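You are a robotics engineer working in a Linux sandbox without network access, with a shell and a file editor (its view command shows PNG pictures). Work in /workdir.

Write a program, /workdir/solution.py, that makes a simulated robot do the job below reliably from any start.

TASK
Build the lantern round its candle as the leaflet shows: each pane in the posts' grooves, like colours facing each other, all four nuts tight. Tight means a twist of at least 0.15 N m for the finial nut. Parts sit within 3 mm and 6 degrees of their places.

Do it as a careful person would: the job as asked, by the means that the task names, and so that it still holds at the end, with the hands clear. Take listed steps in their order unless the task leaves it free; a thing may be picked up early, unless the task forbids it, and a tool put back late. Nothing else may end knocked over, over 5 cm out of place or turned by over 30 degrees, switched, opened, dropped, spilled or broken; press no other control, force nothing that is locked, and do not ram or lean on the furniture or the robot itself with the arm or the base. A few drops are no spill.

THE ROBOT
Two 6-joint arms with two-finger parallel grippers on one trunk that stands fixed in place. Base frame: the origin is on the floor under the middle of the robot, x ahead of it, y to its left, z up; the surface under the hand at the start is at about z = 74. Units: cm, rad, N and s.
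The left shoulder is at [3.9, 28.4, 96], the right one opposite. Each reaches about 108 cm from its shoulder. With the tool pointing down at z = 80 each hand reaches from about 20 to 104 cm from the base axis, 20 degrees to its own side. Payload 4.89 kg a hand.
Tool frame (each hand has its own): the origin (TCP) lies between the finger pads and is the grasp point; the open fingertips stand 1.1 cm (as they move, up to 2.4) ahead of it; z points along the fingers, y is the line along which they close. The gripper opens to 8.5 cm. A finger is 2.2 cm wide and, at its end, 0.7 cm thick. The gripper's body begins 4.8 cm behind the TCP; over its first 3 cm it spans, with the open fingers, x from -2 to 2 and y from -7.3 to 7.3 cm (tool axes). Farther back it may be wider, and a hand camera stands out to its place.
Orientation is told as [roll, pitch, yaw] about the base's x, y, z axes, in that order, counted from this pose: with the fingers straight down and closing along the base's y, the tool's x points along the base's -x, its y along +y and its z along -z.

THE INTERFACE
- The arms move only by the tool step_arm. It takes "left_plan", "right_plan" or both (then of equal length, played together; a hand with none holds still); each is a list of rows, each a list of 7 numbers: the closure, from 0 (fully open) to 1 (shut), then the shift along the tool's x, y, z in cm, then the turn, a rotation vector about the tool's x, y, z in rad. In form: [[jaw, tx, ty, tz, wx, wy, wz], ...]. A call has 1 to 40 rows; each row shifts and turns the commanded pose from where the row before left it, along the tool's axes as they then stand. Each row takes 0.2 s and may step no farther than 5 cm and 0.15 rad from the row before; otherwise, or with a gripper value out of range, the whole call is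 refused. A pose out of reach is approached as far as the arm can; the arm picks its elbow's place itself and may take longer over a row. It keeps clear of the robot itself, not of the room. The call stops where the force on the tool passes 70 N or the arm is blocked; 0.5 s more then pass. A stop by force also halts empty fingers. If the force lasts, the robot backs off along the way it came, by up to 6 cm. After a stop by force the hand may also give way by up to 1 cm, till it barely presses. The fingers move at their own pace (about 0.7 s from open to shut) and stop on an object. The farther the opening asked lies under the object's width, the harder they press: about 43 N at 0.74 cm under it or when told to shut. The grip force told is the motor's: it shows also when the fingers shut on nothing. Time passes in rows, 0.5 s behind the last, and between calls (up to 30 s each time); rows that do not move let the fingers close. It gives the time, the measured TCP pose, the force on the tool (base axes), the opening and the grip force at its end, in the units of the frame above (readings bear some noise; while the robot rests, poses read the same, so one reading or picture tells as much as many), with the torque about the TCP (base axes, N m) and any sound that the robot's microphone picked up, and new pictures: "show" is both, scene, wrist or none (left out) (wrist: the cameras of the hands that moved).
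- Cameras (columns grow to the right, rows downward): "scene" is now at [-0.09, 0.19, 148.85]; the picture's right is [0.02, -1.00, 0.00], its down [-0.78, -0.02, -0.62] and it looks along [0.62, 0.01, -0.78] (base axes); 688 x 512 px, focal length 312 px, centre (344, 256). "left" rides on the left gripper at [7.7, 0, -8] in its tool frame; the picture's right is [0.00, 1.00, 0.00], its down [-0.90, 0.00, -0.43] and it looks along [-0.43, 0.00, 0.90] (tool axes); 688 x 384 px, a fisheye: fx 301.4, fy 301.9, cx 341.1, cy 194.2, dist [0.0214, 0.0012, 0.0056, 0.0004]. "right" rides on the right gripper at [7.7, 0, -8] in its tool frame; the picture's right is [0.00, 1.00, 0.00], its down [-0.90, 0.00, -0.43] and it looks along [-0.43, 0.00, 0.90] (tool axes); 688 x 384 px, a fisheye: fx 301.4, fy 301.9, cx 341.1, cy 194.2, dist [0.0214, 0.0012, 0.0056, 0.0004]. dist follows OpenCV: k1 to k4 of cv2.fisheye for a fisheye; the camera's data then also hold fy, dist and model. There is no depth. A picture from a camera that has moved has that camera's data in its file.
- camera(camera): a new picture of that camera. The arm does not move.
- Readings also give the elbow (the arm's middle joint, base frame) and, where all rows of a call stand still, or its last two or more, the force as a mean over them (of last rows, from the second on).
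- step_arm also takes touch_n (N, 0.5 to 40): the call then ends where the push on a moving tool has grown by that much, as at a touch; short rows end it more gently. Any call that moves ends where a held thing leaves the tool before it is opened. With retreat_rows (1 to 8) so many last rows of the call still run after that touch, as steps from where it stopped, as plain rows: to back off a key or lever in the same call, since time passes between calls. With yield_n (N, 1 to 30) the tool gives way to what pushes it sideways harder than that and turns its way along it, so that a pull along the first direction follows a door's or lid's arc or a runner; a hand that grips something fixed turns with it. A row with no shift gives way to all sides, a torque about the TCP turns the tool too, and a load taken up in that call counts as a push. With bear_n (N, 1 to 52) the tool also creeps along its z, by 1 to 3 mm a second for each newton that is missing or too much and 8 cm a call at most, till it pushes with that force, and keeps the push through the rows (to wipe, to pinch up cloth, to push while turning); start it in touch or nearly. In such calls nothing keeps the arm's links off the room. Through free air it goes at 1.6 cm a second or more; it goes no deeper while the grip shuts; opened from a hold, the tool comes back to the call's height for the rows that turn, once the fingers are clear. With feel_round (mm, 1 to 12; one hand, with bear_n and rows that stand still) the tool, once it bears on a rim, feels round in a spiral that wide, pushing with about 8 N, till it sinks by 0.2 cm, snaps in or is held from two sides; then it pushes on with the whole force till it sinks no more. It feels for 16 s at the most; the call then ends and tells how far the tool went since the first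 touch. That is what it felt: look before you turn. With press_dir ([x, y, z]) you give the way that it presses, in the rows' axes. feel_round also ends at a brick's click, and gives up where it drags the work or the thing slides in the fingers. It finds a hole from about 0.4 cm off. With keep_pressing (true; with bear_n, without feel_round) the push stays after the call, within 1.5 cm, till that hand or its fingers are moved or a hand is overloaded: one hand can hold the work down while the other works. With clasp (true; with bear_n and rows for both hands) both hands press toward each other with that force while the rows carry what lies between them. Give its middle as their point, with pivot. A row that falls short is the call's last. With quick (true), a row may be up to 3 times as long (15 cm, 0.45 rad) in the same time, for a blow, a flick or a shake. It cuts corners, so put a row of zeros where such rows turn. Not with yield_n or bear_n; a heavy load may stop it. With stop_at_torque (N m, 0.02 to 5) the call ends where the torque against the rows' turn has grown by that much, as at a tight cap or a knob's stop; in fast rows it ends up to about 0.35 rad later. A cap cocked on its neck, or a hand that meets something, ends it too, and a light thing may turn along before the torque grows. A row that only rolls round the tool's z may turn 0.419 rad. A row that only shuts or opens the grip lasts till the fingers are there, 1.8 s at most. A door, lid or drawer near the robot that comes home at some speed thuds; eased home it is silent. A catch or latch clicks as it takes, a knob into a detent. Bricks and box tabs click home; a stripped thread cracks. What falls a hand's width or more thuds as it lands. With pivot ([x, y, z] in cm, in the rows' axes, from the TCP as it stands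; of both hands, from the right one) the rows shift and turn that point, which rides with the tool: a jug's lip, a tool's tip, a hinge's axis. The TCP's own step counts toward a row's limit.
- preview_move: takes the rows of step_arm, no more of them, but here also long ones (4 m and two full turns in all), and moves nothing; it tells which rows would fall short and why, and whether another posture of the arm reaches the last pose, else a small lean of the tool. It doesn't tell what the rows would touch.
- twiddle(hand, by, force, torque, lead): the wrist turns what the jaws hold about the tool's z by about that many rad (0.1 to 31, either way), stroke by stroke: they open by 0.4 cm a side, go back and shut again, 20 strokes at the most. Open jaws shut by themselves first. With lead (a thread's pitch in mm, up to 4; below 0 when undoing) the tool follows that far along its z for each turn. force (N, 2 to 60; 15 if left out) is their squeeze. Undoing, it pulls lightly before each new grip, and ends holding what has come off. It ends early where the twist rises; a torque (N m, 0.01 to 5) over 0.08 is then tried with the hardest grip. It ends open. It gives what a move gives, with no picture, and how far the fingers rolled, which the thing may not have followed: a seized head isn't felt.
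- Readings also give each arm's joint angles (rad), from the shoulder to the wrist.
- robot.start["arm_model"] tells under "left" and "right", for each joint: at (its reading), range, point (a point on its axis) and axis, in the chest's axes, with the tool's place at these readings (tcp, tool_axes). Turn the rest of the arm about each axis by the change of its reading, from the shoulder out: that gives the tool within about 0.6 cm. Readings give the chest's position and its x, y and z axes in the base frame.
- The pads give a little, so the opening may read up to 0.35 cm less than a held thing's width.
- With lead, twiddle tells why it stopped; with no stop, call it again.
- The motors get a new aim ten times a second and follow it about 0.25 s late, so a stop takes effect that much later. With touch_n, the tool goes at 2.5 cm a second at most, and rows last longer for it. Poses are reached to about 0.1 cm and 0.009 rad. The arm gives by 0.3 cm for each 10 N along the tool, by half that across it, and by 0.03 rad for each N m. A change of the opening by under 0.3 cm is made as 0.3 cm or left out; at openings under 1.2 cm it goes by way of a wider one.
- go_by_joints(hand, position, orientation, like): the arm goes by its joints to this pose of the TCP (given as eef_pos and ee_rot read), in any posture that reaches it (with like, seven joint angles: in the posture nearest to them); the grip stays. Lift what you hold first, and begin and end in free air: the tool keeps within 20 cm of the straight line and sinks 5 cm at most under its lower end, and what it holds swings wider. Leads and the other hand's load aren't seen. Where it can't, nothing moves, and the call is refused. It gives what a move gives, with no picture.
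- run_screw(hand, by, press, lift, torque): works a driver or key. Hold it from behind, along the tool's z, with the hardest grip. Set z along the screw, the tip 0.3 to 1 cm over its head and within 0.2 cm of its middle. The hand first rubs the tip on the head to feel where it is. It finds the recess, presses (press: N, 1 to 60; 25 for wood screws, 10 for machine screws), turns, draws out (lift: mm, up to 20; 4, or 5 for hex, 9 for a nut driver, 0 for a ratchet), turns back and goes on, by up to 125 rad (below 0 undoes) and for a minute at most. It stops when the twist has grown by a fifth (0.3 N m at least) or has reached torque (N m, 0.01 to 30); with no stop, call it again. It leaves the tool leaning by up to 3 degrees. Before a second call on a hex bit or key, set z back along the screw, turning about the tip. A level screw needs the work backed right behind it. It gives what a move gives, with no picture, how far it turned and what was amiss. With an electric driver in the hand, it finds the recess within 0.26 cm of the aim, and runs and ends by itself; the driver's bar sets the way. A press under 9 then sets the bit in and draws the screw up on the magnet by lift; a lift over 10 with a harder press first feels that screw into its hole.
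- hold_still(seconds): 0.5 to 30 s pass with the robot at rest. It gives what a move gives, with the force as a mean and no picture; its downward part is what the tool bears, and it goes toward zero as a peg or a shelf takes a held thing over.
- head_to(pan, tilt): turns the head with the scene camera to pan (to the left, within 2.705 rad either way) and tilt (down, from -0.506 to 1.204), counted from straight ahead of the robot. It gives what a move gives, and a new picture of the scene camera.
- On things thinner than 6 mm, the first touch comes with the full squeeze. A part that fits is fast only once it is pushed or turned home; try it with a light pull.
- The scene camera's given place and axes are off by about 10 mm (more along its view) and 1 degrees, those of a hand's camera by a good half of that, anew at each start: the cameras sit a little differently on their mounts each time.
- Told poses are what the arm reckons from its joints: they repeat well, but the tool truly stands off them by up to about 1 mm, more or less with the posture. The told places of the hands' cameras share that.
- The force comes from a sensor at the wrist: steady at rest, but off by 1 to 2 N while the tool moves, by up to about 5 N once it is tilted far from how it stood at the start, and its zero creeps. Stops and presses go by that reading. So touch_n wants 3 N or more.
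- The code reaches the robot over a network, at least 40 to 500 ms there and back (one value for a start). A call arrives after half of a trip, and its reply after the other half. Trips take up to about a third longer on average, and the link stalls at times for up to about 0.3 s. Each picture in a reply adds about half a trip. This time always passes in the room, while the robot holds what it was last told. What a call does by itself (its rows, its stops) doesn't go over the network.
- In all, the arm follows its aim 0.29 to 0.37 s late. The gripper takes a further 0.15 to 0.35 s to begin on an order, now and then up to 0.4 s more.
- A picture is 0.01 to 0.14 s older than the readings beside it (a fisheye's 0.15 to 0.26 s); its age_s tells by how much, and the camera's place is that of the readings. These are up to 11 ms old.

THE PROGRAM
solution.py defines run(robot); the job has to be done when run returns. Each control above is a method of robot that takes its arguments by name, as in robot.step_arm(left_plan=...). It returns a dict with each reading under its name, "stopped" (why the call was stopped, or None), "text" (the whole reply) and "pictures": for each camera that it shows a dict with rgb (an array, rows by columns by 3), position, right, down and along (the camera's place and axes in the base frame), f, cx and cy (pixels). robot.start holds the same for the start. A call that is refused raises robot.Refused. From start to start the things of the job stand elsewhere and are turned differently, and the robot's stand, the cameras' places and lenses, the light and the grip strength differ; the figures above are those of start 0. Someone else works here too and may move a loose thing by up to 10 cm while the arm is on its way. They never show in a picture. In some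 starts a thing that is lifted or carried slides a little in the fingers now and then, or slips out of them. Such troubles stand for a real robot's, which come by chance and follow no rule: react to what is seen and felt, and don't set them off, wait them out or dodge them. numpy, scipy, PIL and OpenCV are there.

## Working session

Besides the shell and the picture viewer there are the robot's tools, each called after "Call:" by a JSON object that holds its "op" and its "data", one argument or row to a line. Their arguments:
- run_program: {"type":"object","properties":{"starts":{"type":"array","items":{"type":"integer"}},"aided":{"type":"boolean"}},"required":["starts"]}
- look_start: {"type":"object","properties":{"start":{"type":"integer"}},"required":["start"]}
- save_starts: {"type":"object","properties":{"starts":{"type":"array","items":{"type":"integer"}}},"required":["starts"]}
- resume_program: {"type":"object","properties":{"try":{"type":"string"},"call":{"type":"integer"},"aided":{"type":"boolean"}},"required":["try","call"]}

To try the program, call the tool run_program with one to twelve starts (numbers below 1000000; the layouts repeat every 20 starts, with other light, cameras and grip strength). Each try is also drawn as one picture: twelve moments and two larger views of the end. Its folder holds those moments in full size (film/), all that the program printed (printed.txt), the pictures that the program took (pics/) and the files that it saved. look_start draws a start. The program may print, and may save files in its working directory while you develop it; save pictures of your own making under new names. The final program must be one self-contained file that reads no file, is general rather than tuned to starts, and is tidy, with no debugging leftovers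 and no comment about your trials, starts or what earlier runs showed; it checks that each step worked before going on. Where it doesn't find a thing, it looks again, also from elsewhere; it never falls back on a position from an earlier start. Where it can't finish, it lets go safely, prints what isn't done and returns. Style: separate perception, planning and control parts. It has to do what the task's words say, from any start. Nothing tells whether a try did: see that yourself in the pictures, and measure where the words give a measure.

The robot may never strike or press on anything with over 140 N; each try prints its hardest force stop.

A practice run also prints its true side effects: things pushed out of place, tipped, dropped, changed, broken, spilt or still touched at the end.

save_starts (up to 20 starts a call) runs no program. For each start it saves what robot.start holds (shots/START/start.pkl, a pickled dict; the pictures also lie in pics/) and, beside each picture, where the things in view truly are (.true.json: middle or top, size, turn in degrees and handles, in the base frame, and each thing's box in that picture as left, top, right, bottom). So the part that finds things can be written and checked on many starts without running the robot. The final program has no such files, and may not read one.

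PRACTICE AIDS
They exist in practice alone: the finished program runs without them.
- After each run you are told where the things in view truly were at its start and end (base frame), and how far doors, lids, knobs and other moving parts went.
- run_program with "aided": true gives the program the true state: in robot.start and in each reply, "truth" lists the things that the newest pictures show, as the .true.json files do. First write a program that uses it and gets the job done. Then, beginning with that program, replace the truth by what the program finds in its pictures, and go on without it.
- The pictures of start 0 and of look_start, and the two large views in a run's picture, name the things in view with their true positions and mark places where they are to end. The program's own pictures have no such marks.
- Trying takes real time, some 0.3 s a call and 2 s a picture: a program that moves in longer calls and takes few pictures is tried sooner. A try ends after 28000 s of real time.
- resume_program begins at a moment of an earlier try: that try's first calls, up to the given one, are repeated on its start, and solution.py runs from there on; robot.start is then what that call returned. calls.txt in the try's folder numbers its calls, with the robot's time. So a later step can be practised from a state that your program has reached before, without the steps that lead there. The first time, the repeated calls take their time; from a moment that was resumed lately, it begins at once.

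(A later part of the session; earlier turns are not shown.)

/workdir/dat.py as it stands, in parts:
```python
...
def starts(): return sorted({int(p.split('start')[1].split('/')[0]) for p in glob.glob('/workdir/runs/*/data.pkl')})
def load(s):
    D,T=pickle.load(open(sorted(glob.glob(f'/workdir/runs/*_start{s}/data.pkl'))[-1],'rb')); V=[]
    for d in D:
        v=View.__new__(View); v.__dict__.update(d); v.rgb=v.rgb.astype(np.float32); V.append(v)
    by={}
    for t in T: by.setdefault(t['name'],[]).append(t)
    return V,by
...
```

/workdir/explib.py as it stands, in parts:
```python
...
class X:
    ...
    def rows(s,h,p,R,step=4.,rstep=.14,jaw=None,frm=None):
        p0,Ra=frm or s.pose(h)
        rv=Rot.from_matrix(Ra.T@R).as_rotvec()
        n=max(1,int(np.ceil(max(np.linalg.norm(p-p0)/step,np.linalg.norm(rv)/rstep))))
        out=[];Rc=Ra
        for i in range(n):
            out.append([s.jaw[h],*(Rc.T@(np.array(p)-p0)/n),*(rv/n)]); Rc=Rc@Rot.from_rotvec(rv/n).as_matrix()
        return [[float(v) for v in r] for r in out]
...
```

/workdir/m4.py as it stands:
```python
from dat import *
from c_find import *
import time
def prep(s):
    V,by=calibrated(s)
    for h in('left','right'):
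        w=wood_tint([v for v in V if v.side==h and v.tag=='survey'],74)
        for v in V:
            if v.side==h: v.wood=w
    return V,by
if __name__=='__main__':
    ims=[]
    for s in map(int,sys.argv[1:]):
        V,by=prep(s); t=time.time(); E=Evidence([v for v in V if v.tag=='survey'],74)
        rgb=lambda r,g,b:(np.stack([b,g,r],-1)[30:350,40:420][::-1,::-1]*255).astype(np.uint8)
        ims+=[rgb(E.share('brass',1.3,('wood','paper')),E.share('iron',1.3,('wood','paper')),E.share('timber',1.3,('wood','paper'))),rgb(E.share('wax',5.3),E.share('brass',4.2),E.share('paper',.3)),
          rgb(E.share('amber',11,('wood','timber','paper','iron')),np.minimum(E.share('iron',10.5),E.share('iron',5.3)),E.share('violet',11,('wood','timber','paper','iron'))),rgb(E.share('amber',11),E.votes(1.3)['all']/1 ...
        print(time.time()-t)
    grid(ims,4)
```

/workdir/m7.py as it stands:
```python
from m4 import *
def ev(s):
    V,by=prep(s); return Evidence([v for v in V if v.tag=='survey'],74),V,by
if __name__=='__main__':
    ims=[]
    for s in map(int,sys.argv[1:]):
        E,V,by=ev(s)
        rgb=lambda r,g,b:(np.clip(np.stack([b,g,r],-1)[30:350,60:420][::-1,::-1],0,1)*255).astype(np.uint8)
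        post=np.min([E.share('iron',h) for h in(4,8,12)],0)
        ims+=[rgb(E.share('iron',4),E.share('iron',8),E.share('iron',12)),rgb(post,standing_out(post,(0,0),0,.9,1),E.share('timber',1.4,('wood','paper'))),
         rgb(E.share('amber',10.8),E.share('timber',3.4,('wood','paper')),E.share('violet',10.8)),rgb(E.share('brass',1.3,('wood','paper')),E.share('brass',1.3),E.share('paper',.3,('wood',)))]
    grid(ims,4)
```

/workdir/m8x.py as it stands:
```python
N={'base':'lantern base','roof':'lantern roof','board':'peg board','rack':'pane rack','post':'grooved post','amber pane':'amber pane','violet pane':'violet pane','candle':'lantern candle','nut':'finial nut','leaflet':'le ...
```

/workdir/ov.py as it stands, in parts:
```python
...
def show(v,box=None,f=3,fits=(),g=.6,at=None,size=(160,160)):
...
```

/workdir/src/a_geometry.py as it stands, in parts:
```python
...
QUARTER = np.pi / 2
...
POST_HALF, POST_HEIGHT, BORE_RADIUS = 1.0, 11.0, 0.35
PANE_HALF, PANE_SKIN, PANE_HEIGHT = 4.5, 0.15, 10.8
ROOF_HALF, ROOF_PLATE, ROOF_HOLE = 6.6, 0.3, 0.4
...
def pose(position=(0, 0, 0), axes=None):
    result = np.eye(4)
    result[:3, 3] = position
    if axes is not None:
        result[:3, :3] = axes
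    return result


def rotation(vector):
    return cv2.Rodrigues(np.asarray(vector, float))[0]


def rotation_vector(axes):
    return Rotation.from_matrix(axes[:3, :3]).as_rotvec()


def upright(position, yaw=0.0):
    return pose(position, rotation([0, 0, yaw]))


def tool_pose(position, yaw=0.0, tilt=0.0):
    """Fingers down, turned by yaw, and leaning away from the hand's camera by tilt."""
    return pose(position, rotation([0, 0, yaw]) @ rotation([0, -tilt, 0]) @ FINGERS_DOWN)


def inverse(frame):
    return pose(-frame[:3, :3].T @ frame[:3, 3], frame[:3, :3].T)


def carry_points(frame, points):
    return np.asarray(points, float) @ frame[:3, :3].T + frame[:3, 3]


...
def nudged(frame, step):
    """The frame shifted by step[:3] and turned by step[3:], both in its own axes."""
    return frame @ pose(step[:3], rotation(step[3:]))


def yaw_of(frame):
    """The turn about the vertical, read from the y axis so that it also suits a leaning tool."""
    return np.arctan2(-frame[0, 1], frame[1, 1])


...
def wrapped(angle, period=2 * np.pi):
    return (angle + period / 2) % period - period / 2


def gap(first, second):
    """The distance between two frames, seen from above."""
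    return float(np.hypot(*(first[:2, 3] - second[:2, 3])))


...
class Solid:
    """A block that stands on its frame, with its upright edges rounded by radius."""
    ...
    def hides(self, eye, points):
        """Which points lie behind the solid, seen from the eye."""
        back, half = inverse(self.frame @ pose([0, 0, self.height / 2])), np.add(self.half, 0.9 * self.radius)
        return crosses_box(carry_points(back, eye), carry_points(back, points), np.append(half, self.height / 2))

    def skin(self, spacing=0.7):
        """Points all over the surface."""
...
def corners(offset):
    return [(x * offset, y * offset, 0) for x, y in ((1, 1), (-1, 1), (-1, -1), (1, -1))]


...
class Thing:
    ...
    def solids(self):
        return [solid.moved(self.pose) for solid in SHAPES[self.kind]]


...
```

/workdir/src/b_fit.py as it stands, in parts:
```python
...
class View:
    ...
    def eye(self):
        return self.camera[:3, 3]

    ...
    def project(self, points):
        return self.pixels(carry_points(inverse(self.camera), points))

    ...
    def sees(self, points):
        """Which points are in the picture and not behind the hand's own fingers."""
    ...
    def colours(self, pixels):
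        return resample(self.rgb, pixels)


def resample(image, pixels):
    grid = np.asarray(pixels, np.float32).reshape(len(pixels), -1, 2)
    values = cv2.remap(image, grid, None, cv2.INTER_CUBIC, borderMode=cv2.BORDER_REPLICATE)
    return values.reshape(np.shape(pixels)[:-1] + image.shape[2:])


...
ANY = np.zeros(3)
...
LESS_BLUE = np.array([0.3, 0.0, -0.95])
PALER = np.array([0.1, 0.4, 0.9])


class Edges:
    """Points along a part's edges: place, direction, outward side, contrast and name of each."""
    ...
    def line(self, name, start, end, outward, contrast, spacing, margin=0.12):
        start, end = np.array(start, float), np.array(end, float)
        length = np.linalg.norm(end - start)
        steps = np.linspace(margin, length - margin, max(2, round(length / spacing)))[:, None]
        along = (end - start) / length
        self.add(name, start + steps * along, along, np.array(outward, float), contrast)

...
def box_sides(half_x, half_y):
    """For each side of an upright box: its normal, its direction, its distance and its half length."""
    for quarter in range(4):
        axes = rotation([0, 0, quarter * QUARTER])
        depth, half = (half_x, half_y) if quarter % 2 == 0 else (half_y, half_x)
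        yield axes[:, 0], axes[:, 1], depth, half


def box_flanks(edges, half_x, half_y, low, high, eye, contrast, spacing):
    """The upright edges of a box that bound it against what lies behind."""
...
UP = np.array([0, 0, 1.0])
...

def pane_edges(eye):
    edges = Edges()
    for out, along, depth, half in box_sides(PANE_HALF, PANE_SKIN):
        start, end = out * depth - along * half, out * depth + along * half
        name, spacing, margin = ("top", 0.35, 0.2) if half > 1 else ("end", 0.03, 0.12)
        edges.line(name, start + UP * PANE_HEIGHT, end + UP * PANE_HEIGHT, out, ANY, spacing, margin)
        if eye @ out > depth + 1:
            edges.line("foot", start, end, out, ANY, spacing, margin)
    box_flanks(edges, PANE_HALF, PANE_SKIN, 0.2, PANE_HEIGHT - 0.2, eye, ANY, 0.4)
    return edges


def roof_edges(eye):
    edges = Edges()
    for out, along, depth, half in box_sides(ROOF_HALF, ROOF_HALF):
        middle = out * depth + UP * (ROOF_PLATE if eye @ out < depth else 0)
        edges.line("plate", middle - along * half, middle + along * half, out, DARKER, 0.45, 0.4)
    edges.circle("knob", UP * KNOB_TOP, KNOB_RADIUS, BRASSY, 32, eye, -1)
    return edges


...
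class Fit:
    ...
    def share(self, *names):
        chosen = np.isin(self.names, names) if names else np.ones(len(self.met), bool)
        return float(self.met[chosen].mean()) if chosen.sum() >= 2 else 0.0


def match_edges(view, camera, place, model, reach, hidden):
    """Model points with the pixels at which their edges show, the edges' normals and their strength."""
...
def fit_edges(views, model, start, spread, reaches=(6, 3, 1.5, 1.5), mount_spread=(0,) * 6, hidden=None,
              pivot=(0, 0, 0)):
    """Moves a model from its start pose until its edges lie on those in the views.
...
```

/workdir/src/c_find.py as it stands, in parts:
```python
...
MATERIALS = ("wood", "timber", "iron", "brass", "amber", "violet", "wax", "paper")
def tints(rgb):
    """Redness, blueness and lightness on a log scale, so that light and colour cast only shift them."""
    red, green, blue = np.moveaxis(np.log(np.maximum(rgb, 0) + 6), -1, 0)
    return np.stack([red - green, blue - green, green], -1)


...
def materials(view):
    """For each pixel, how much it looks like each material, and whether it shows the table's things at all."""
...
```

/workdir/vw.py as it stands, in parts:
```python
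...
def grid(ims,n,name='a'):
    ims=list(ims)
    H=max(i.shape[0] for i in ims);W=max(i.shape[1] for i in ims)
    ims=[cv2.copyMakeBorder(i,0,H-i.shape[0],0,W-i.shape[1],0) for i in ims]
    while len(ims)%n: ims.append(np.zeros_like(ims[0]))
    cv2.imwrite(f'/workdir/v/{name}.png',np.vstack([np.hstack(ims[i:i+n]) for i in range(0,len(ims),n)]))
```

View /workdir/v/a.png

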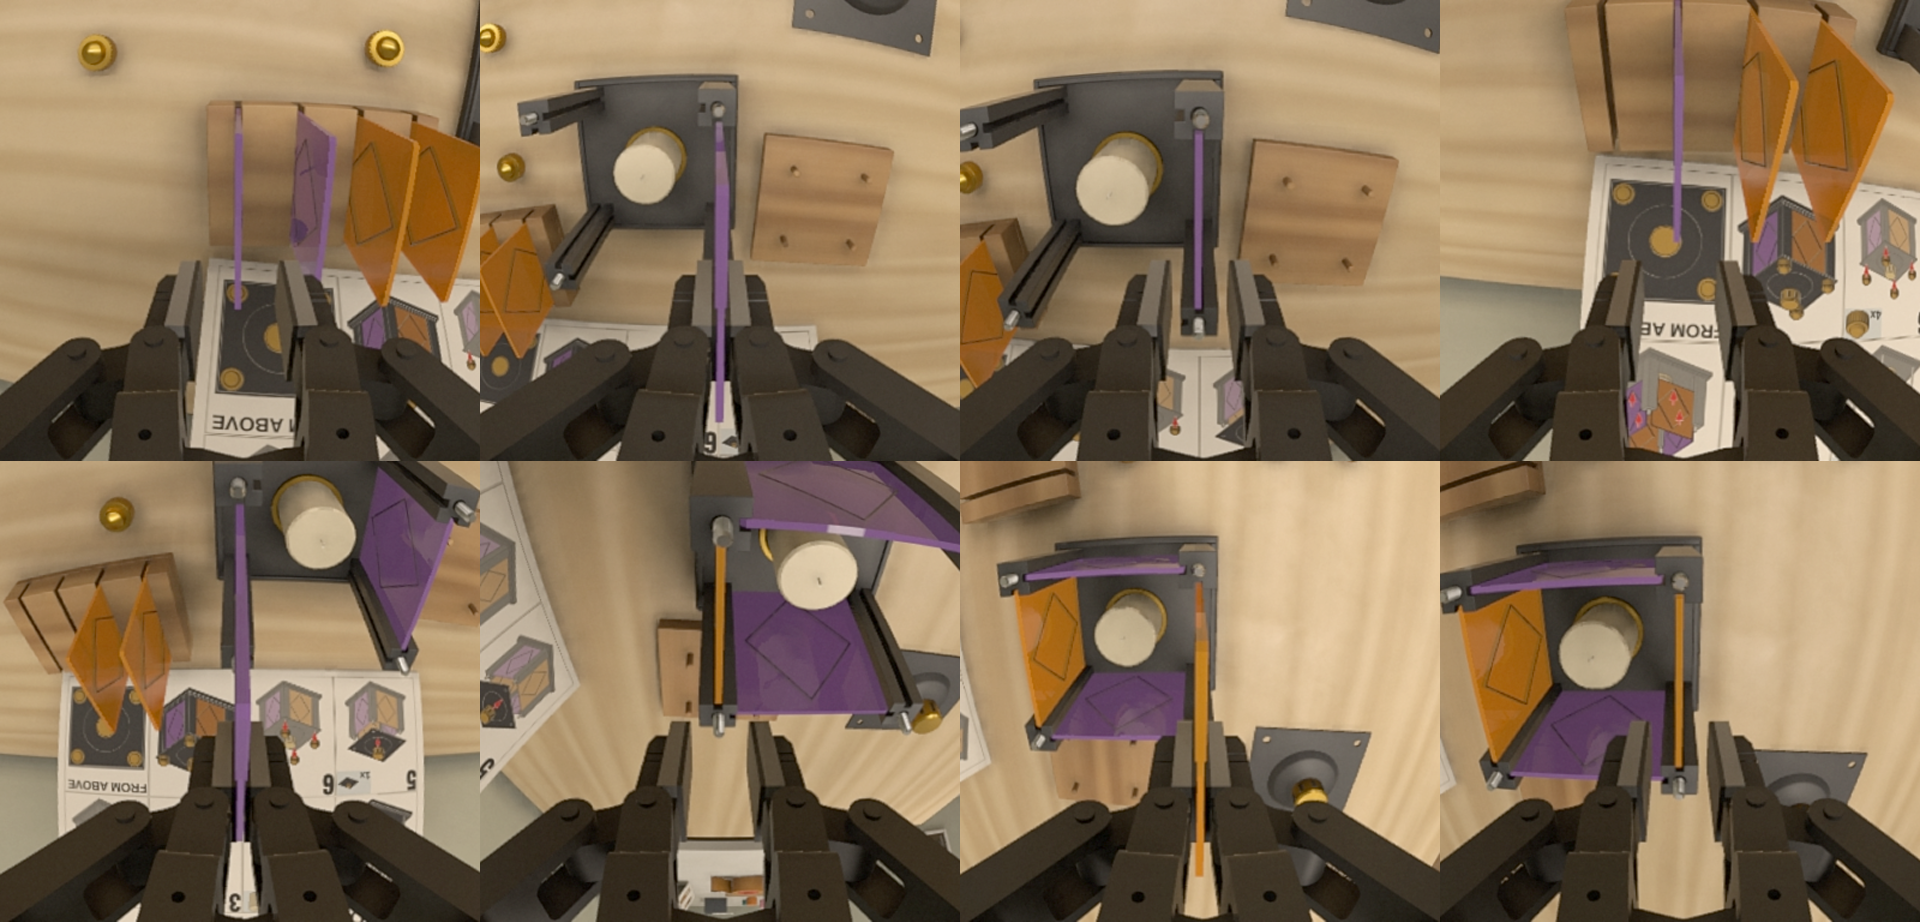

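```bash
cd /workdir; python3 - <<'E'
s=open('src/b_fit.py').read()
i=s.index("def pane_edges"); j=s.index("def roof_edges")
s=s[:i]+'''def pane_edges(eye, tint):
    edges = Edges()
    for out, along, depth, half in box_sides(PANE_HALF, PANE_SKIN):
        start, end = out * depth - along * half, out * depth + along * half
        name, spacing, margin = ("side", 0.4, 0.2) if half > 1 else ("end", 0.02, 0.12)
        faces_eye = eye @ out > depth + 0.5
        edges.line(name, start + UP * PANE_HEIGHT, end + UP * PANE_HEIGHT, out, ANY if faces_eye else tint, spacing, margin)
        if faces_eye:
            edges.line(name, start, end, out, tint, spacing, margin)
    box_flanks(edges, PANE_HALF, PANE_SKIN, 0.2, PANE_HEIGHT - 0.2, eye, tint, 0.5)
    return edges


'''+s[j:]
s=s.replace("PALER = np.array([0.1, 0.4, 0.9])","PALER = np.array([0.1, 0.4, 0.9])\nAMBER = np.array([0.7, 0.0, -0.7])\nVIOLET = np.array([0.2, -0.8, 0.57])")
open('src/b_fit.py','w').write(s)
E
cat > src/c_measure.py <<'E'
from c_find import *
# =============================================================================
# Perception: measuring things from close by
# =============================================================================

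EDGES = {"base": base_edges, "candle": candle_edges, "post": post_edges, "roof": roof_edges, "nut": nut_edges,
         "amber pane": lambda eye: pane_edges(eye, AMBER), "violet pane": lambda eye: pane_edges(eye, VIOLET)}
MADE_OF = {"base": "iron", "candle": "wax", "post": "iron", "roof": "iron", "nut": "brass"}
ROUND = ("candle", "nut")


def hidden_by(things, eye, points):
    hidden = np.zeros(len(points), bool)
    for thing in things:
        for solid in thing.solids:
            hidden |= solid.hides(eye, points)
    return hidden


def group_edges(members, screens=()):
    """One edge model for things whose poses are given in a common frame; the screens only hide edges."""
    def model(eye):
        edges = Edges()
        for member in members:
            own = EDGES[member.name](carry_points(inverse(member.pose), eye))
            own.rows[:, :3] = own.rows[:, :3] @ member.pose[:3, :3].T
            own.rows[:, 0] += member.pose[:3, 3]
            others = [other for other in (*members, *screens) if other is not member]
            keep = ~hidden_by(others, eye, own.rows[:, 0] + 0.02 * UP)
            edges.rows = np.concatenate([edges.rows, own.rows[keep]])
            edges.names = np.concatenate([edges.names, own.names[keep]])
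        return edges
    return model


def likeness(view, thing, others=()):
    """The share of the thing's picture that shows its material."""
    body = thing.solids[0]
    points = Solid(body.frame @ pose(0.1 * body.height * UP), np.multiply(body.half, 0.7), 0.8 * body.height,
                   0.7 * body.radius).skin(0.5)
    points = points[view.sees(points) & ~hidden_by(others, view.eye, points)]
    if len(points) < 10:
        return 0.0
    layer = materials(view)[MATERIALS.index(thing.colour or MADE_OF[thing.kind])]
    return float(resample(layer, view.project(points)).mean())


def soundness(fit):
    """The share of the edges that were met. A pane's ends are short but tell most, so they count as much as the rest."""
    return (fit.share() + fit.share("end")) / 2 if "end" in fit.names else fit.share()


def best_fit(views, model, start, spread, trials, others=()):
    """Fits from the start pose and, unless that is convincing, also from the start nudged by each trial."""
    def fit(trial):
        return fit_edges(views, model, nudged(start, np.array(trial, float)), spread, (10, 6, 3, 1.5, 1.5),
                         hidden=lambda view, points: hidden_by(others, view.eye, points))

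    best = fit([0] * 6)
    return best if soundness(best) > 0.88 else max([best, *map(fit, trials)], key=soundness)


def measure_standing(views, thing, others, leeway=0.5):
    """Where a thing stands that is within about the leeway of its supposed place, or None."""
    spread = (leeway, leeway, 0, 0, 0, 0 if thing.kind in ROUND else 0.08)
    fit = best_fit(views, EDGES[thing.name], thing.pose, spread, [(*at, 0, 0, 0) for at in corners(0.7 * leeway)], others)
    look = likeness(views[-1], Thing(thing.kind, fit.pose, thing.colour), others)
    print(f"      standing {thing.name}: {soundness(fit):.2f} {look:.2f}", np.round(P(inverse(thing.pose) @ fit.pose), 3)) #DBG
    return fit.pose if soundness(fit) > 0.6 and look > 0.35 else None


def grooves_ahead(views, frame):
    """The post's frame, turned so that the grooves face its x and y, and how clear that is."""
    notch = np.array([[0.66, 0, POST_HEIGHT], [0.76, 0, POST_HEIGHT], [0.86, 0, POST_HEIGHT]])
    depth = np.zeros(4)
    for quarter in range(4):
        side = frame @ upright([0, 0, 0], quarter * QUARTER)
        for view in views:
            middle, left, right = (tints(view.colours(view.project(carry_points(side, notch + [0, y, 0]))))
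                                   for y in (0, 0.55, -0.55))
            depth[quarter] += min(np.linalg.norm(middle - flank, axis=1).mean() for flank in (left, right)) / len(views)
    first = int(np.argmax(depth + np.roll(depth, -1)))
    grooved, plain = np.roll(depth, -first).reshape(2, 2)
    return frame @ upright([0, 0, 0], first * QUARTER), float(grooved.min() - plain.max())


def between_pads(change, spins):
    """The part of a change, in the tool's axes, that a thing clamped between two flat pads can make."""
    return pose(change[:3, 3] * [1, 0, 1], rotation(rotation_vector(change) * [0, 1, spins]))


def measure_slide(view, held):
    """How a thing, given in the tool's frame, has slid in the fingers, or None if that can't be seen."""
    spins = held.kind == "roof"
    tips = 0.02 if spins else 0.1
    spread = (0.3, 0.05, 0.2, 0.005, tips, 0.2 if spins else 0.005)
    trials = [(x, 0, 0, 0, pitch * tips, 0) for x in (-0.3, 0, 0.3) for pitch in (-1.2, 0, 1.2) if x or pitch]
    fit = best_fit([view], group_edges([held]), view.tool, spread, trials)
    print(f"      held {held.name}: {soundness(fit):.2f}", np.round(P(inverse(view.tool) @ fit.pose), 3)) #DBG
    return between_pads(inverse(view.tool) @ fit.pose, spins) if soundness(fit) > 0.6 else None


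def P(T): return np.r_[T[:3,3],rotation_vector(T)] #DBG
E
cat > m12.py <<'E'
from m7 import *
from c_measure import *
from m8x import N
for s in (map(int,sys.argv[1:]) if sys.argv[1:] else starts()):
    f=f'v/things{s}.pkl'; V,by=prep(s)
    T=pickle.load(open(f,'rb'))
    for v in V:
        if v.tag!='pane': continue
        th=min([t for t in T if t.kind==v.tag],key=lambda t:gap(t.pose,v.tool)); oth=[t for t in T if t is not th]
        p=measure_standing([v],th,oth)
        if p is None: continue
        q=min(by[N[th.name]],key=lambda q:np.hypot(*(p[:2,3]-q['centre'][:2])))
        print(s,th.name,(p[:2,3]-q['centre'][:2])@p[:2,:2],'%.1f'%wrapped(np.degrees(yaw_of(p))-q['yaw'],90))
E
python3 m12.py | paste - - | cut -c1-170; grep -n "view\|in hand" runs/007*/printed.txt | head -40 | cut -c1-120; ls runs/007*
```

```text
      standing amber pane: 0.68 0.76 [-0.148  0.4    0.     0.     0.    -0.028]	0 amber pane [0.002 0.   ] -0.6
      standing violet pane: 0.66 1.00 [-0.373  0.095  0.     0.     0.    -0.027]	0 violet pane [ 0.077 -0.003] -0.6
      standing amber pane: 0.70 0.52 [-0.094  0.272  0.     0.     0.     0.022]	1 amber pane [-0.091  0.066] 0.3
      standing violet pane: 0.63 0.99 [ 0.228 -0.015  0.     0.     0.     0.025]	1 violet pane [-0.046  0.009] 0.4
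      standing amber pane: 0.93 0.76 [-0.024  0.071  0.     0.     0.    -0.029]	2 amber pane [-0.025 -0.022] 0.3
      standing violet pane: 0.96 1.00 [-0.355  0.147  0.     0.     0.    -0.028]	2 violet pane [-0.035 -0.059] 0.4
      standing amber pane: 0.68 0.76 [-0.35   0.086  0.     0.     0.     0.015]	3 amber pane [-0.012  0.011] -0.1
      standing violet pane: 0.63 1.00 [ 0.024 -0.184  0.     0.     0.     0.016]	3 violet pane [ 0.185 -0.037] -0.1
      standing amber pane: 0.90 0.71 [-0.043 -0.393  0.     0.     0.    -0.024]	5 amber pane [0.079 0.022] -0.4
      standing violet pane: 0.95 1.01 [-0.334  0.003  0.     0.     0.    -0.023]	5 violet pane [ 0.104 -0.038] -0.3
      standing amber pane: 0.67 0.79 [ 0.091  0.121  0.     0.     0.    -0.025]	6 amber pane [ 0.203 -0.023] -0.4
      standing violet pane: 0.63 1.00 [-0.406  0.018  0.     0.     0.    -0.025]	6 violet pane [-0.024 -0.048] -0.5
      standing amber pane: 0.68 0.82 [-0.05   0.081  0.     0.     0.     0.013]	7 amber pane [ 0.229 -0.026] -0.2
      standing violet pane: 0.97 1.00 [-0.165 -0.126  0.     0.     0.     0.013]	7 violet pane [-0.037 -0.08 ] -0.3
      standing amber pane: 0.68 0.82 [ 0.141  0.447  0.     0.     0.    -0.026]	8 amber pane [-0.111 -0.083] 0.5
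      standing violet pane: 0.65 1.00 [-0.071 -0.018  0.     0.     0.    -0.023]	8 violet pane [-0.014 -0.038] 0.7
      standing amber pane: 0.92 0.79 [-0.424 -0.018  0.     0.     0.     0.001]	9 amber pane [-0.289  0.013] 0.1
      standing violet pane: 0.64 0.97 [-0.294  0.271  0.     0.     0.     0.001]	9 violet pane [-0.11  -0.027] 0.0
1:   [view 0 t=6 run]
2:   [view 1 t=10 run]
3:   [view 2 t=16 run]
4:   [view 3 t=21 run]
5:   [view 4 t=24 run]
6:   [view 5 t=26 run]
8:   [view 6 t=36 run]
9:   [view 7 t=40 run]
10:   [view 8 t=46 run]
11:   [view 9 t=51 run]
12:   [view 10 t=54 run]
13:   [view 11 t=56 run]
19:   [view 12 t=106 run]
22:   [view 13 t=111 run]
25:   [view 14 t=117 run]
26:   [view 15 t=122 run]
29:   [view 16 t=141 run]
32:   [view 17 t=146 run]
35:   [view 18 t=152 run]
36:in hand [ 0.079  0.012 -0.163 -0.005  0.01  -0.004] [0.85, 0.7222222222222222, 1.0, 1.0]
37:   [view 19 t=155 run]
38:in hand [ 0.048  0.015 -0.183 -0.005  0.016  0.007] [0.9, 0.9565217391304348, 0.9090909090909091, 1.0]
50:   [view 20 t=178 run]
52:   [view 21 t=182 run]
55:   [view 22 t=187 run]
58:   [view 23 t=193 run]
59:in hand [ 0.104 -0.021 -0.156 -0.005  0.01   0.012] [0.95, 0.6086956521739131, 0.96875, 1.0]
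60:   [view 24 t=197 run]
61:in hand [ 0.06  -0.07  -0.063 -0.01   0.002  0.   ] [0.95, 0.5357142857142857, 0.7222222222222222, 1.0]
73:   [view 25 t=220 run]
75:   [view 26 t=226 run]
78:   [view 27 t=231 run]
81:   [view 28 t=237 run]
82:in hand [ 0.116 -0.022 -0.18  -0.012  0.01  -0.005] [0.95, 0.75, 0.9459459459459459, 1.0]
83:   [view 29 t=241 run]
84:in hand [ 0.119 -0.03  -0.164 -0.013  0.007 -0.01 ] [1.0, 0.8571428571428571, 0.8157894736842105, 0.6]
94:   [view 30 t=260 run]
96:   [view 31 t=264 run]
99:   [view 32 t=268 run]
102:   [view 33 t=274 run]
calls.txt
film
film.png
pics
printed.txt
solution.py
view000.pkl
view001.pkl
view002.pkl
view003.pkl
view004.pkl
view005.pkl
view006.pkl
view007.pkl
view008.pkl
view009.pkl
view010.pkl
view011.pkl
view012.pkl
view013.pkl
view014.pkl
view015.pkl
view016.pkl
view017.pkl
view018.pkl
view019.pkl
view020.pkl
view021.pkl
view022.pkl
view023.pkl
view024.pkl
view025.pkl
view026.pkl
view027.pkl
view028.pkl
view029.pkl
view030.pkl
view031.pkl
view032.pkl
view033.pkl
view034.pkl
view035.pkl
```

```bash
cd /workdir; cat > m14.py <<'E'
from m7 import *
from c_measure import *
ims=[]
for s in (0,3,6,8,9):
    V,by=prep(s); T=pickle.load(open(f'v/things{s}.pkl','rb'))
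    for v in V:
        if v.tag!='pane': continue
        th=min([t for t in T if t.kind==v.tag],key=lambda t:gap(t.pose,v.tool)); oth=[t for t in T if t is not th]
        p=measure_standing([v],th,oth)
        ims.append(show(v,at=carry_points(p,[0,0,10.8]),size=(44,250),f=4,g=.7,fits=[(EDGES[th.name],p)]))
grid(ims,10)
E
python3 m14.py >/dev/null
```

```text
(no output)
```

View /workdir/v/a.png

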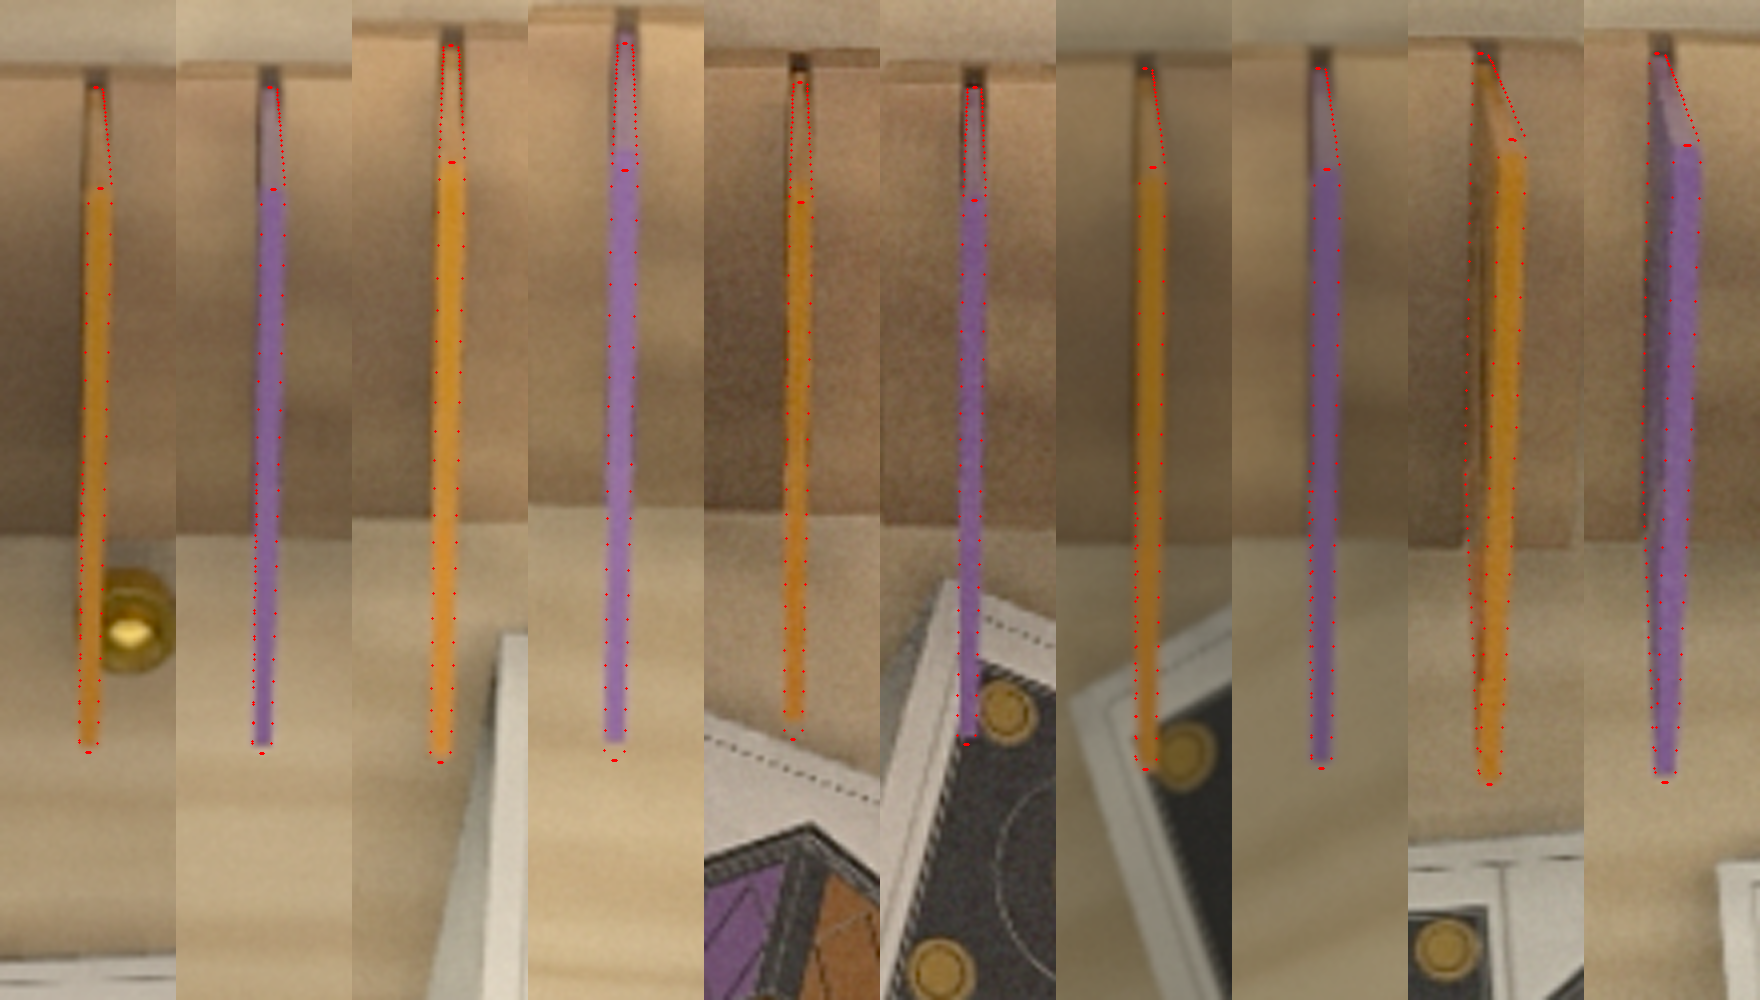

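```bash
cd /workdir; cat > m15.py <<'E'
from m7 import *
from c_measure import *
from m8x import N
for s in starts():
    V,by=prep(s); T=pickle.load(open(f'v/things{s}.pkl','rb'))
    for v in V:
        if v.tag!='pane': continue
        th=min([t for t in T if t.kind==v.tag],key=lambda t:gap(t.pose,v.tool)); oth=[t for t in T if t is not th]
        q=min(by[N[th.name]],key=lambda q:np.hypot(*(th.pose[:2,3]-q['centre'][:2])))
        hid=lambda view, points: hidden_by(oth, view.eye, points)
        f=fit_edges([v],EDGES[th.name],tp(q),(.001,.3,0,0,0,.05),hidden=hid)
        pts,pix,nrm,stg,names=match_edges(v,v.camera,f.pose,EDGES[th.name],5,hid)
        off=((pix-v.project(carry_points(f.pose,pts)))*nrm).sum(1); e=names=='end'
        print(s,th.name,[(tuple(np.round(p[[0,2]],1).tolist()),round(float(o),1),round(float(g))) for p,o,g in zip(pts[e],off[e],stg[e])][::3])
E
python3 m15.py
```

```text
0 amber pane [((4.5, 10.8), -1.5, 12), ((4.5, 10.8), -1.5, 13), ((4.5, 10.8), -1.5, 13), ((4.5, 10.8), -1.5, 13), ((4.5, 10.8), -1.5, 13), ((-4.5, 10.8), -0.1, 9), ((-4.5, 10.8), -0.1, 9), ((-4.5, 10.8), -0.1, 9), ((-4.5, 10.8), -0.1, 9), ((-4.5, 10.8), -0.2, 9)]
0 violet pane [((4.5, 10.8), -0.9, 14), ((4.5, 10.8), -0.9, 14), ((4.5, 10.8), -0.9, 14), ((4.5, 10.8), -0.9, 14), ((4.5, 10.8), -0.9, 14), ((-4.5, 10.8), -1.6, 10), ((-4.5, 10.8), -1.6, 10), ((-4.5, 10.8), -1.5, 10), ((-4.5, 10.8), -1.5, 10), ((-4.5, 10.8), -1.5, 9)]
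1 amber pane [((4.5, 10.8), -2.6, 15), ((4.5, 10.8), -2.5, 16), ((4.5, 10.8), -2.5, 16), ((4.5, 10.8), -2.5, 16), ((4.5, 10.8), -2.5, 16), ((-4.5, 10.8), 1.4, 11), ((-4.5, 10.8), 1.4, 11), ((-4.5, 10.8), 1.3, 11), ((-4.5, 10.8), 1.3, 12), ((-4.5, 10.8), 1.2, 12)]
1 violet pane [((4.5, 10.8), -2.4, 15), ((4.5, 10.8), -2.4, 15), ((4.5, 10.8), -2.4, 15), ((4.5, 10.8), -2.4, 15), ((4.5, 10.8), -2.4, 15), ((-4.5, 10.8), 0.9, 10), ((-4.5, 10.8), 0.9, 10), ((-4.5, 10.8), 0.9, 10), ((-4.5, 10.8), 0.8, 10), ((-4.5, 10.8), 0.8, 10)]
2 amber pane [((4.5, 10.8), -0.7, 13), ((4.5, 10.8), -0.7, 13), ((4.5, 10.8), -0.8, 14), ((4.5, 10.8), -0.8, 14), ((4.5, 10.8), -0.8, 13), ((-4.5, 10.8), 0.1, 7), ((-4.5, 10.8), 0.0, 7), ((-4.5, 10.8), 0.0, 7), ((-4.5, 10.8), 0.1, 7), ((-4.5, 10.8), 0.1, 7)]
2 violet pane [((4.5, 10.8), -1.2, 10), ((4.5, 10.8), -1.2, 10), ((4.5, 10.8), -1.2, 10), ((4.5, 10.8), -1.2, 10), ((4.5, 10.8), -1.2, 10), ((-4.5, 10.8), 0.5, 7), ((-4.5, 10.8), 0.5, 7), ((-4.5, 10.8), 0.4, 8), ((-4.5, 10.8), 0.4, 8), ((-4.5, 10.8), 0.3, 8)]
3 amber pane [((4.5, 10.8), -1.6, 18), ((4.5, 10.8), -1.6, 18), ((4.5, 10.8), -1.6, 18), ((4.5, 10.8), -1.6, 18), ((4.5, 10.8), -1.6, 18), ((-4.5, 10.8), 0.1, 10), ((-4.5, 10.8), 0.1, 10), ((-4.5, 10.8), 0.1, 10), ((-4.5, 10.8), 0.1, 10), ((-4.5, 10.8), 0.1, 10)]
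3 violet pane [((4.5, 10.8), -2.3, 16), ((4.5, 10.8), -2.3, 16), ((4.5, 10.8), -2.3, 16), ((4.5, 10.8), -2.3, 17), ((4.5, 10.8), -2.3, 16), ((-4.5, 10.8), 1.3, 11), ((-4.5, 10.8), 1.3, 11), ((-4.5, 10.8), 1.3, 11), ((-4.5, 10.8), 1.3, 11), ((-4.5, 10.8), 1.3, 11)]
5 amber pane [((4.5, 10.8), -0.3, 13), ((4.5, 10.8), -0.3, 13), ((4.5, 10.8), -0.3, 13), ((4.5, 10.8), -0.3, 13), ((4.5, 10.8), -0.3, 13), ((-4.5, 10.8), -2.0, 11), ((-4.5, 10.8), -2.0, 11), ((-4.5, 10.8), -2.0, 11), ((-4.5, 10.8), -2.0, 11), ((-4.5, 10.8), -2.0, 11)]
5 violet pane [((4.5, 10.8), 0.4, 12), ((4.5, 10.8), 0.3, 12), ((4.5, 10.8), 0.3, 12), ((4.5, 10.8), 0.3, 12), ((4.5, 10.8), 0.3, 12), ((-4.5, 10.8), -2.2, 8), ((-4.5, 10.8), -2.2, 8), ((-4.5, 10.8), -2.2, 8), ((-4.5, 10.8), -2.2, 9), ((-4.5, 10.8), -2.2, 8)]
6 amber pane [((4.5, 10.8), -2.3, 17), ((4.5, 10.8), -2.3, 18), ((4.5, 10.8), -2.3, 17), ((4.5, 10.8), -2.3, 17), ((4.5, 10.8), -2.3, 17), ((-4.5, 10.8), 1.3, 8), ((-4.5, 10.8), 1.3, 8), ((-4.5, 10.8), 1.3, 8), ((-4.5, 10.8), 1.3, 8), ((-4.5, 10.8), 1.4, 8)]
6 violet pane [((4.5, 10.8), -2.6, 8), ((4.5, 10.8), -2.5, 8), ((4.5, 10.8), -2.5, 8), ((4.5, 10.8), -2.5, 8), ((4.5, 10.8), -2.5, 8), ((-4.5, 10.8), 0.4, 8), ((-4.5, 10.8), 0.4, 8), ((-4.5, 10.8), 0.4, 8), ((-4.5, 10.8), 0.6, 7), ((-4.5, 10.8), 1.4, 8)]
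7 amber pane [((4.5, 10.8), -1.3, 16), ((4.5, 10.8), -1.3, 16), ((4.5, 10.8), -1.3, 16), ((4.5, 10.8), -1.2, 16), ((4.5, 10.8), -1.2, 16), ((-4.5, 10.8), -0.2, 8), ((-4.5, 10.8), -0.2, 8), ((-4.5, 10.8), -0.2, 8), ((-4.5, 10.8), -0.1, 8), ((-4.5, 10.8), -0.1, 8)]
7 violet pane [((4.5, 10.8), -1.1, 12), ((4.5, 10.8), -1.1, 13), ((4.5, 10.8), -1.1, 13), ((4.5, 10.8), -1.1, 12), ((4.5, 10.8), -1.2, 12), ((-4.5, 10.8), 0.7, 10), ((-4.5, 10.8), 0.6, 10), ((-4.5, 10.8), 0.6, 10), ((-4.5, 10.8), 0.6, 10), ((-4.5, 10.8), 0.6, 10)]
8 amber pane [((4.5, 10.8), -1.4, 12), ((4.5, 10.8), -1.4, 12), ((4.5, 10.8), -1.4, 12), ((4.5, 10.8), -1.4, 13), ((4.5, 10.8), -1.3, 13), ((-4.5, 10.8), -0.3, 6), ((-4.5, 10.8), -0.4, 6), ((-4.5, 10.8), -0.4, 6), ((-4.5, 10.8), -0.4, 6), ((-4.5, 10.8), -0.4, 6)]
8 violet pane [((4.5, 10.8), -1.6, 9), ((4.5, 10.8), -1.6, 9), ((4.5, 10.8), -1.6, 9), ((4.5, 10.8), -1.6, 9), ((4.5, 10.8), -1.6, 9), ((-4.5, 10.8), 0.1, 7), ((-4.5, 10.8), 0.1, 7), ((-4.5, 10.8), 0.1, 7), ((-4.5, 10.8), 0.1, 7), ((-4.5, 10.8), 0.1, 7)]
9 amber pane [((4.5, 10.8), -4.2, 14), ((4.5, 10.8), -4.2, 14), ((4.5, 10.8), -4.2, 14), ((4.5, 10.8), -4.2, 15), ((4.5, 10.8), -4.2, 14), ((-4.5, 10.8), 3.1, 11), ((-4.5, 10.8), 3.1, 11), ((-4.5, 10.8), 3.1, 11), ((-4.5, 10.8), 3.1, 11), ((-4.5, 10.8), 3.1, 11)]
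9 violet pane [((4.5, 10.8), -3.3, 14), ((4.5, 10.8), -3.3, 14), ((4.5, 10.8), -3.3, 14), ((4.5, 10.8), -3.3, 14), ((4.5, 10.8), -3.4, 14), ((-4.5, 10.8), 2.2, 14), ((-4.5, 10.8), 2.2, 14), ((-4.5, 10.8), 2.2, 14), ((-4.5, 10.8), 2.2, 14), ((-4.5, 10.8), 2.2, 14)]
```

```bash
cd /workdir; python3 - <<'E'
s=open('src/b_fit.py').read()
s=s.replace("for out, along, depth, half in box_sides(PANE_HALF, PANE_SKIN):","for out, along, depth, half in box_sides(PANE_HALF - PANE_BEVEL, PANE_SKIN):")
open('src/b_fit.py','w').write(s)
s=open('src/a_geometry.py').read()
s=s.replace("PANE_HALF, PANE_SKIN, PANE_HEIGHT = 4.5, 0.15, 10.8","PANE_HALF, PANE_SKIN, PANE_HEIGHT, PANE_BEVEL = 4.5, 0.15, 10.8, 0.04")
open('src/a_geometry.py','w').write(s)
E
python3 m12.py | paste - - | cut -c1-170
cat > m16.py <<'E'
from m7 import *
import c_measure
from c_measure import *
import io,contextlib
rng=np.random.default_rng(0)
C=[(7,n,'post','',10,0) for n in(18,19,23,24,28,29,33,34)]+[(10,1,'pane','violet',10.2,0),(10,5,'pane','violet',10.2,.44),(10,8,'pane','amber',10.2,.44),(10,11,'pane','amber',10.2,0)]+[(14,n,'nut','',2.65,0) for n in(5,8,11)]+[(14,n,'roof','',4.45,0) for n in(1,2)]+[(7,14,'candle','',4.9,0)]
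for r,n,k,c,h,tilt in C:
    v=lv(r,n); H=inverse(tool_pose([0,0,h],0,tilt)); print(r,n,k,round(v.opening,2),end=' ')
    s=measure_slide(v,Thing(k,H,c))
    if s is None: continue
    o=[]
    for i in range(5):
        d=nudged(np.eye(4),np.array([rng.uniform(-.35,.35),0,rng.uniform(-.3,.3),0,rng.uniform(-.14,.14)*(k!='roof'),rng.uniform(-.14,.14)*(k=='roof')]))
        with contextlib.redirect_stdout(io.StringIO()): s2=measure_slide(v,Thing(k,d@H,c))
        o.append('None' if s2 is None else '%.2f/%.2f/%.3f'%tuple(P(s2@d@H@inverse(s@H))[[0,2,4]]*0+[((s2@d@H)-(s@H))[0,3],((s2@d@H)-(s@H))[2,3],P(s2@d@inverse(s))[4]]))
    print('         ',o)
E
python3 m16.py
```

```text
      standing amber pane: 1.00 0.76 [-0.183  0.401  0.     0.     0.    -0.027]	0 amber pane [-0.033  0.   ] -0.6
      standing violet pane: 0.98 1.00 [-0.416  0.095  0.     0.     0.    -0.027]	0 violet pane [ 0.034 -0.004] -0.6
      standing amber pane: 1.00 0.51 [-0.131  0.271  0.     0.     0.     0.022]	1 amber pane [-0.128  0.066] 0.3
      standing violet pane: 0.95 0.99 [ 0.185 -0.015  0.     0.     0.     0.025]	1 violet pane [-0.089  0.01 ] 0.4
      standing amber pane: 0.93 0.76 [-0.039  0.072  0.     0.     0.    -0.03 ]	2 amber pane [-0.04  -0.022] 0.3
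      standing violet pane: 0.96 1.00 [-0.373  0.148  0.     0.     0.    -0.028]	2 violet pane [-0.053 -0.058] 0.4
      standing amber pane: 1.00 0.76 [-0.394  0.086  0.     0.     0.     0.015]	3 amber pane [-0.056  0.011] -0.1
      standing violet pane: 0.94 1.00 [-0.27  -0.189  0.     0.     0.     0.016]	3 violet pane [-0.109 -0.038] -0.1
      standing amber pane: 0.96 0.71 [-0.076 -0.392  0.     0.     0.    -0.024]	5 amber pane [0.047 0.022] -0.4
      standing violet pane: 0.95 1.01 [-0.364  0.004  0.     0.     0.    -0.023]	5 violet pane [ 0.073 -0.038] -0.3
      standing amber pane: 0.96 0.78 [-0.238  0.13   0.     0.     0.    -0.025]	6 amber pane [-0.126 -0.022] -0.4
      standing violet pane: 0.61 1.00 [ 0.184  0.005  0.     0.     0.    -0.025]	6 violet pane [ 0.567 -0.046] -0.4
      standing amber pane: 1.00 0.81 [-0.329  0.08   0.     0.     0.     0.012]	7 amber pane [-0.051 -0.023] -0.3
      standing violet pane: 0.98 1.00 [-0.191 -0.127  0.     0.     0.     0.013]	7 violet pane [-0.063 -0.08 ] -0.3
      standing amber pane: 1.00 0.82 [ 0.2    0.446  0.     0.     0.    -0.026]	8 amber pane [-0.052 -0.082] 0.5
      standing violet pane: 0.97 1.00 [-0.111 -0.017  0.     0.     0.    -0.023]	8 violet pane [-0.053 -0.039] 0.7
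      standing amber pane: 0.96 0.79 [-0.334 -0.017  0.     0.     0.     0.   ]	9 amber pane [-0.199  0.014] 0.0
      standing violet pane: 0.97 0.97 [-0.337  0.271  0.     0.     0.     0.001]	9 violet pane [-0.153 -0.027] 0.1
7 18 post 1.98       held post: 0.84 [-0.118  0.057  0.097 -0.001  0.007  0.001]
          ['0.00/-0.01/-0.001', '0.03/-0.12/-0.013', '-0.01/0.02/0.001', '0.04/-0.14/-0.015', '0.00/-0.01/-0.001']
7 19 post 1.98       held post: 0.88 [-0.185  0.066  0.15  -0.001  0.013 -0.001]
          ['0.01/-0.01/-0.001', '0.01/-0.02/-0.001', '0.00/-0.00/-0.000', '0.00/-0.00/-0.000', '0.00/-0.00/-0.000']
7 23 post 1.98       held post: 0.88 [-0.179  0.046  0.054 -0.001  0.004 -0.002]
          ['0.04/-0.13/-0.015', '-0.01/0.02/0.002', '-0.01/0.03/0.002', '0.04/-0.15/-0.016', '-0.01/0.02/0.001']
7 24 post 1.98       held post: 0.81 [ 0.026  0.058 -0.091  0.002 -0.011 -0.   ]
          ['0.00/-0.00/-0.000', '-0.01/0.02/0.002', '-0.00/0.01/0.001', '-0.01/0.03/0.002', '-0.01/0.03/0.002']
7 28 post 1.98       held post: 0.90 [-0.091  0.067  0.067  0.007  0.006 -0.001]
          ['0.00/-0.00/-0.000', '-0.00/0.01/0.001', '-0.00/0.01/0.001', '-0.00/0.01/0.001', '-0.00/0.01/0.001']
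7 29 post 1.98       held post: 0.84 [-0.099  0.072  0.077  0.006  0.006  0.001]
          ['0.00/-0.01/-0.000', '-0.00/0.01/0.000', '-0.00/0.01/0.000', '0.00/-0.01/-0.001', '0.00/-0.01/-0.001']
7 33 post 1.98       held post: 0.90 [ 0.033  0.038 -0.044  0.006  0.001 -0.001]
          ['-0.00/0.00/0.000', '0.00/-0.00/-0.000', '-0.00/-0.00/-0.000', '0.00/-0.00/-0.000', '-0.00/0.00/0.000']
7 34 post 1.98       held post: 0.71 [-0.076  0.07   0.043  0.011  0.011 -0.002]
          ['-0.00/0.00/0.000', '-0.00/0.01/0.000', '-0.00/0.00/0.000', '-0.01/0.01/0.000', '0.01/-0.01/-0.001']
10 1 pane 0.29       held violet pane: 1.00 [-0.066  0.02   0.134  0.005 -0.007  0.   ]
          ['0.00/-0.02/-0.000', '0.01/-0.11/-0.002', '0.00/-0.00/-0.000', '0.02/-0.14/-0.002', '-0.03/0.21/0.003']
10 5 pane 0.29       held violet pane: 0.98 [-0.012  0.005  0.116  0.007 -0.015  0.003]
          ['0.00/0.01/0.000', '0.00/0.01/0.000', '0.00/0.01/0.001', '0.04/-0.09/0.028', '-0.00/0.00/0.000']
10 8 pane 0.29       held amber pane: 0.97 [ 0.002  0.027  0.153  0.003 -0.009 -0.001]
          ['0.04/-0.08/0.028', '0.04/-0.08/0.028', '0.04/-0.08/0.028', '0.00/0.00/0.000', '0.00/-0.00/0.000']
10 11 pane 0.29       held amber pane: 1.00 [ 0.039  0.007  0.206  0.002 -0.006  0.001]
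          ['0.04/-0.25/0.019', '-0.01/0.04/0.001', '1.03/-0.19/0.080', '-0.02/0.15/0.002', '0.00/0.10/0.025']
14 5 nut 2.4       held nut: 1.00 [-0.146  0.015  0.004 -0.    -0.004 -0.   ]
          ['0.01/0.00/0.014', '-0.00/0.00/-0.002', '-0.01/0.01/-0.002', '-0.02/0.01/-0.019', '0.01/-0.01/0.005']
14 8 nut 2.59       held nut: 0.96 [-0.127  0.008  0.004 -0.    -0.001 -0.   ]
          ['0.01/-0.01/0.008', '0.01/-0.00/0.007', '0.02/-0.02/0.021', '0.01/-0.00/0.023', '0.01/-0.01/0.016']
14 11 nut 2.53       held nut: 0.79 [-0.283  0.016  0.253 -0.     0.042  0.   ]
          ['0.02/-0.02/0.023', '-0.01/0.01/-0.010', '0.05/-0.06/0.040', '0.02/-0.02/0.018', '-0.01/0.01/0.000']
14 1 roof 3.58       held roof: 0.82 [ 0.035  0.031  0.068 -0.001 -0.006 -0.001]
          ['-0.00/0.00/-0.000', '-0.00/0.00/-0.000', '0.00/-0.00/-0.000', '0.00/0.00/-0.000', '-0.00/0.00/-0.000']
14 2 roof 3.58       held roof: 0.71 [ 0.038  0.027  0.067 -0.002 -0.005 -0.001]
          ['0.31/-0.10/-0.024', '0.28/-0.08/-0.021', '0.32/-0.10/-0.024', '-0.00/-0.00/0.001', '-0.00/0.00/0.000']
7 14 candle 4.35       held candle: 0.90 [ 0.142  0.027 -0.256  0.002 -0.018  0.   ]
          ['0.19/0.26/0.050', '0.01/-0.00/0.000', '0.19/0.26/0.050', '-0.00/0.00/-0.000', '-0.00/0.00/-0.000']
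```

```bash
cd /workdir; cat > m17.py <<'E'
from m7 import *
from c_measure import *
ims=[]
for r,n,k,h in((14,1,'roof',4.45),(14,2,'roof',4.45),(7,19,'post',10),(7,24,'post',10)):
    v=lv(r,n); H=inverse(tool_pose([0,0,h])); s=measure_slide(v,Thing(k,H))
    ims.append(show(v,box=(94,0,500,384) if k=='roof' else (219,100,250,192),f=2 if k=='roof' else 4,g=.6,fits=[(EDGES[k],v.tool@s@H)]))
grid(ims,2)
E
python3 m17.py
```

```text
      held roof: 0.82 [ 0.035  0.031  0.068 -0.001 -0.006 -0.001]
      held roof: 0.71 [ 0.038  0.027  0.067 -0.002 -0.005 -0.001]
      held post: 0.88 [-0.185  0.066  0.15  -0.001  0.013 -0.001]
      held post: 0.81 [ 0.026  0.058 -0.091  0.002 -0.011 -0.   ]
```

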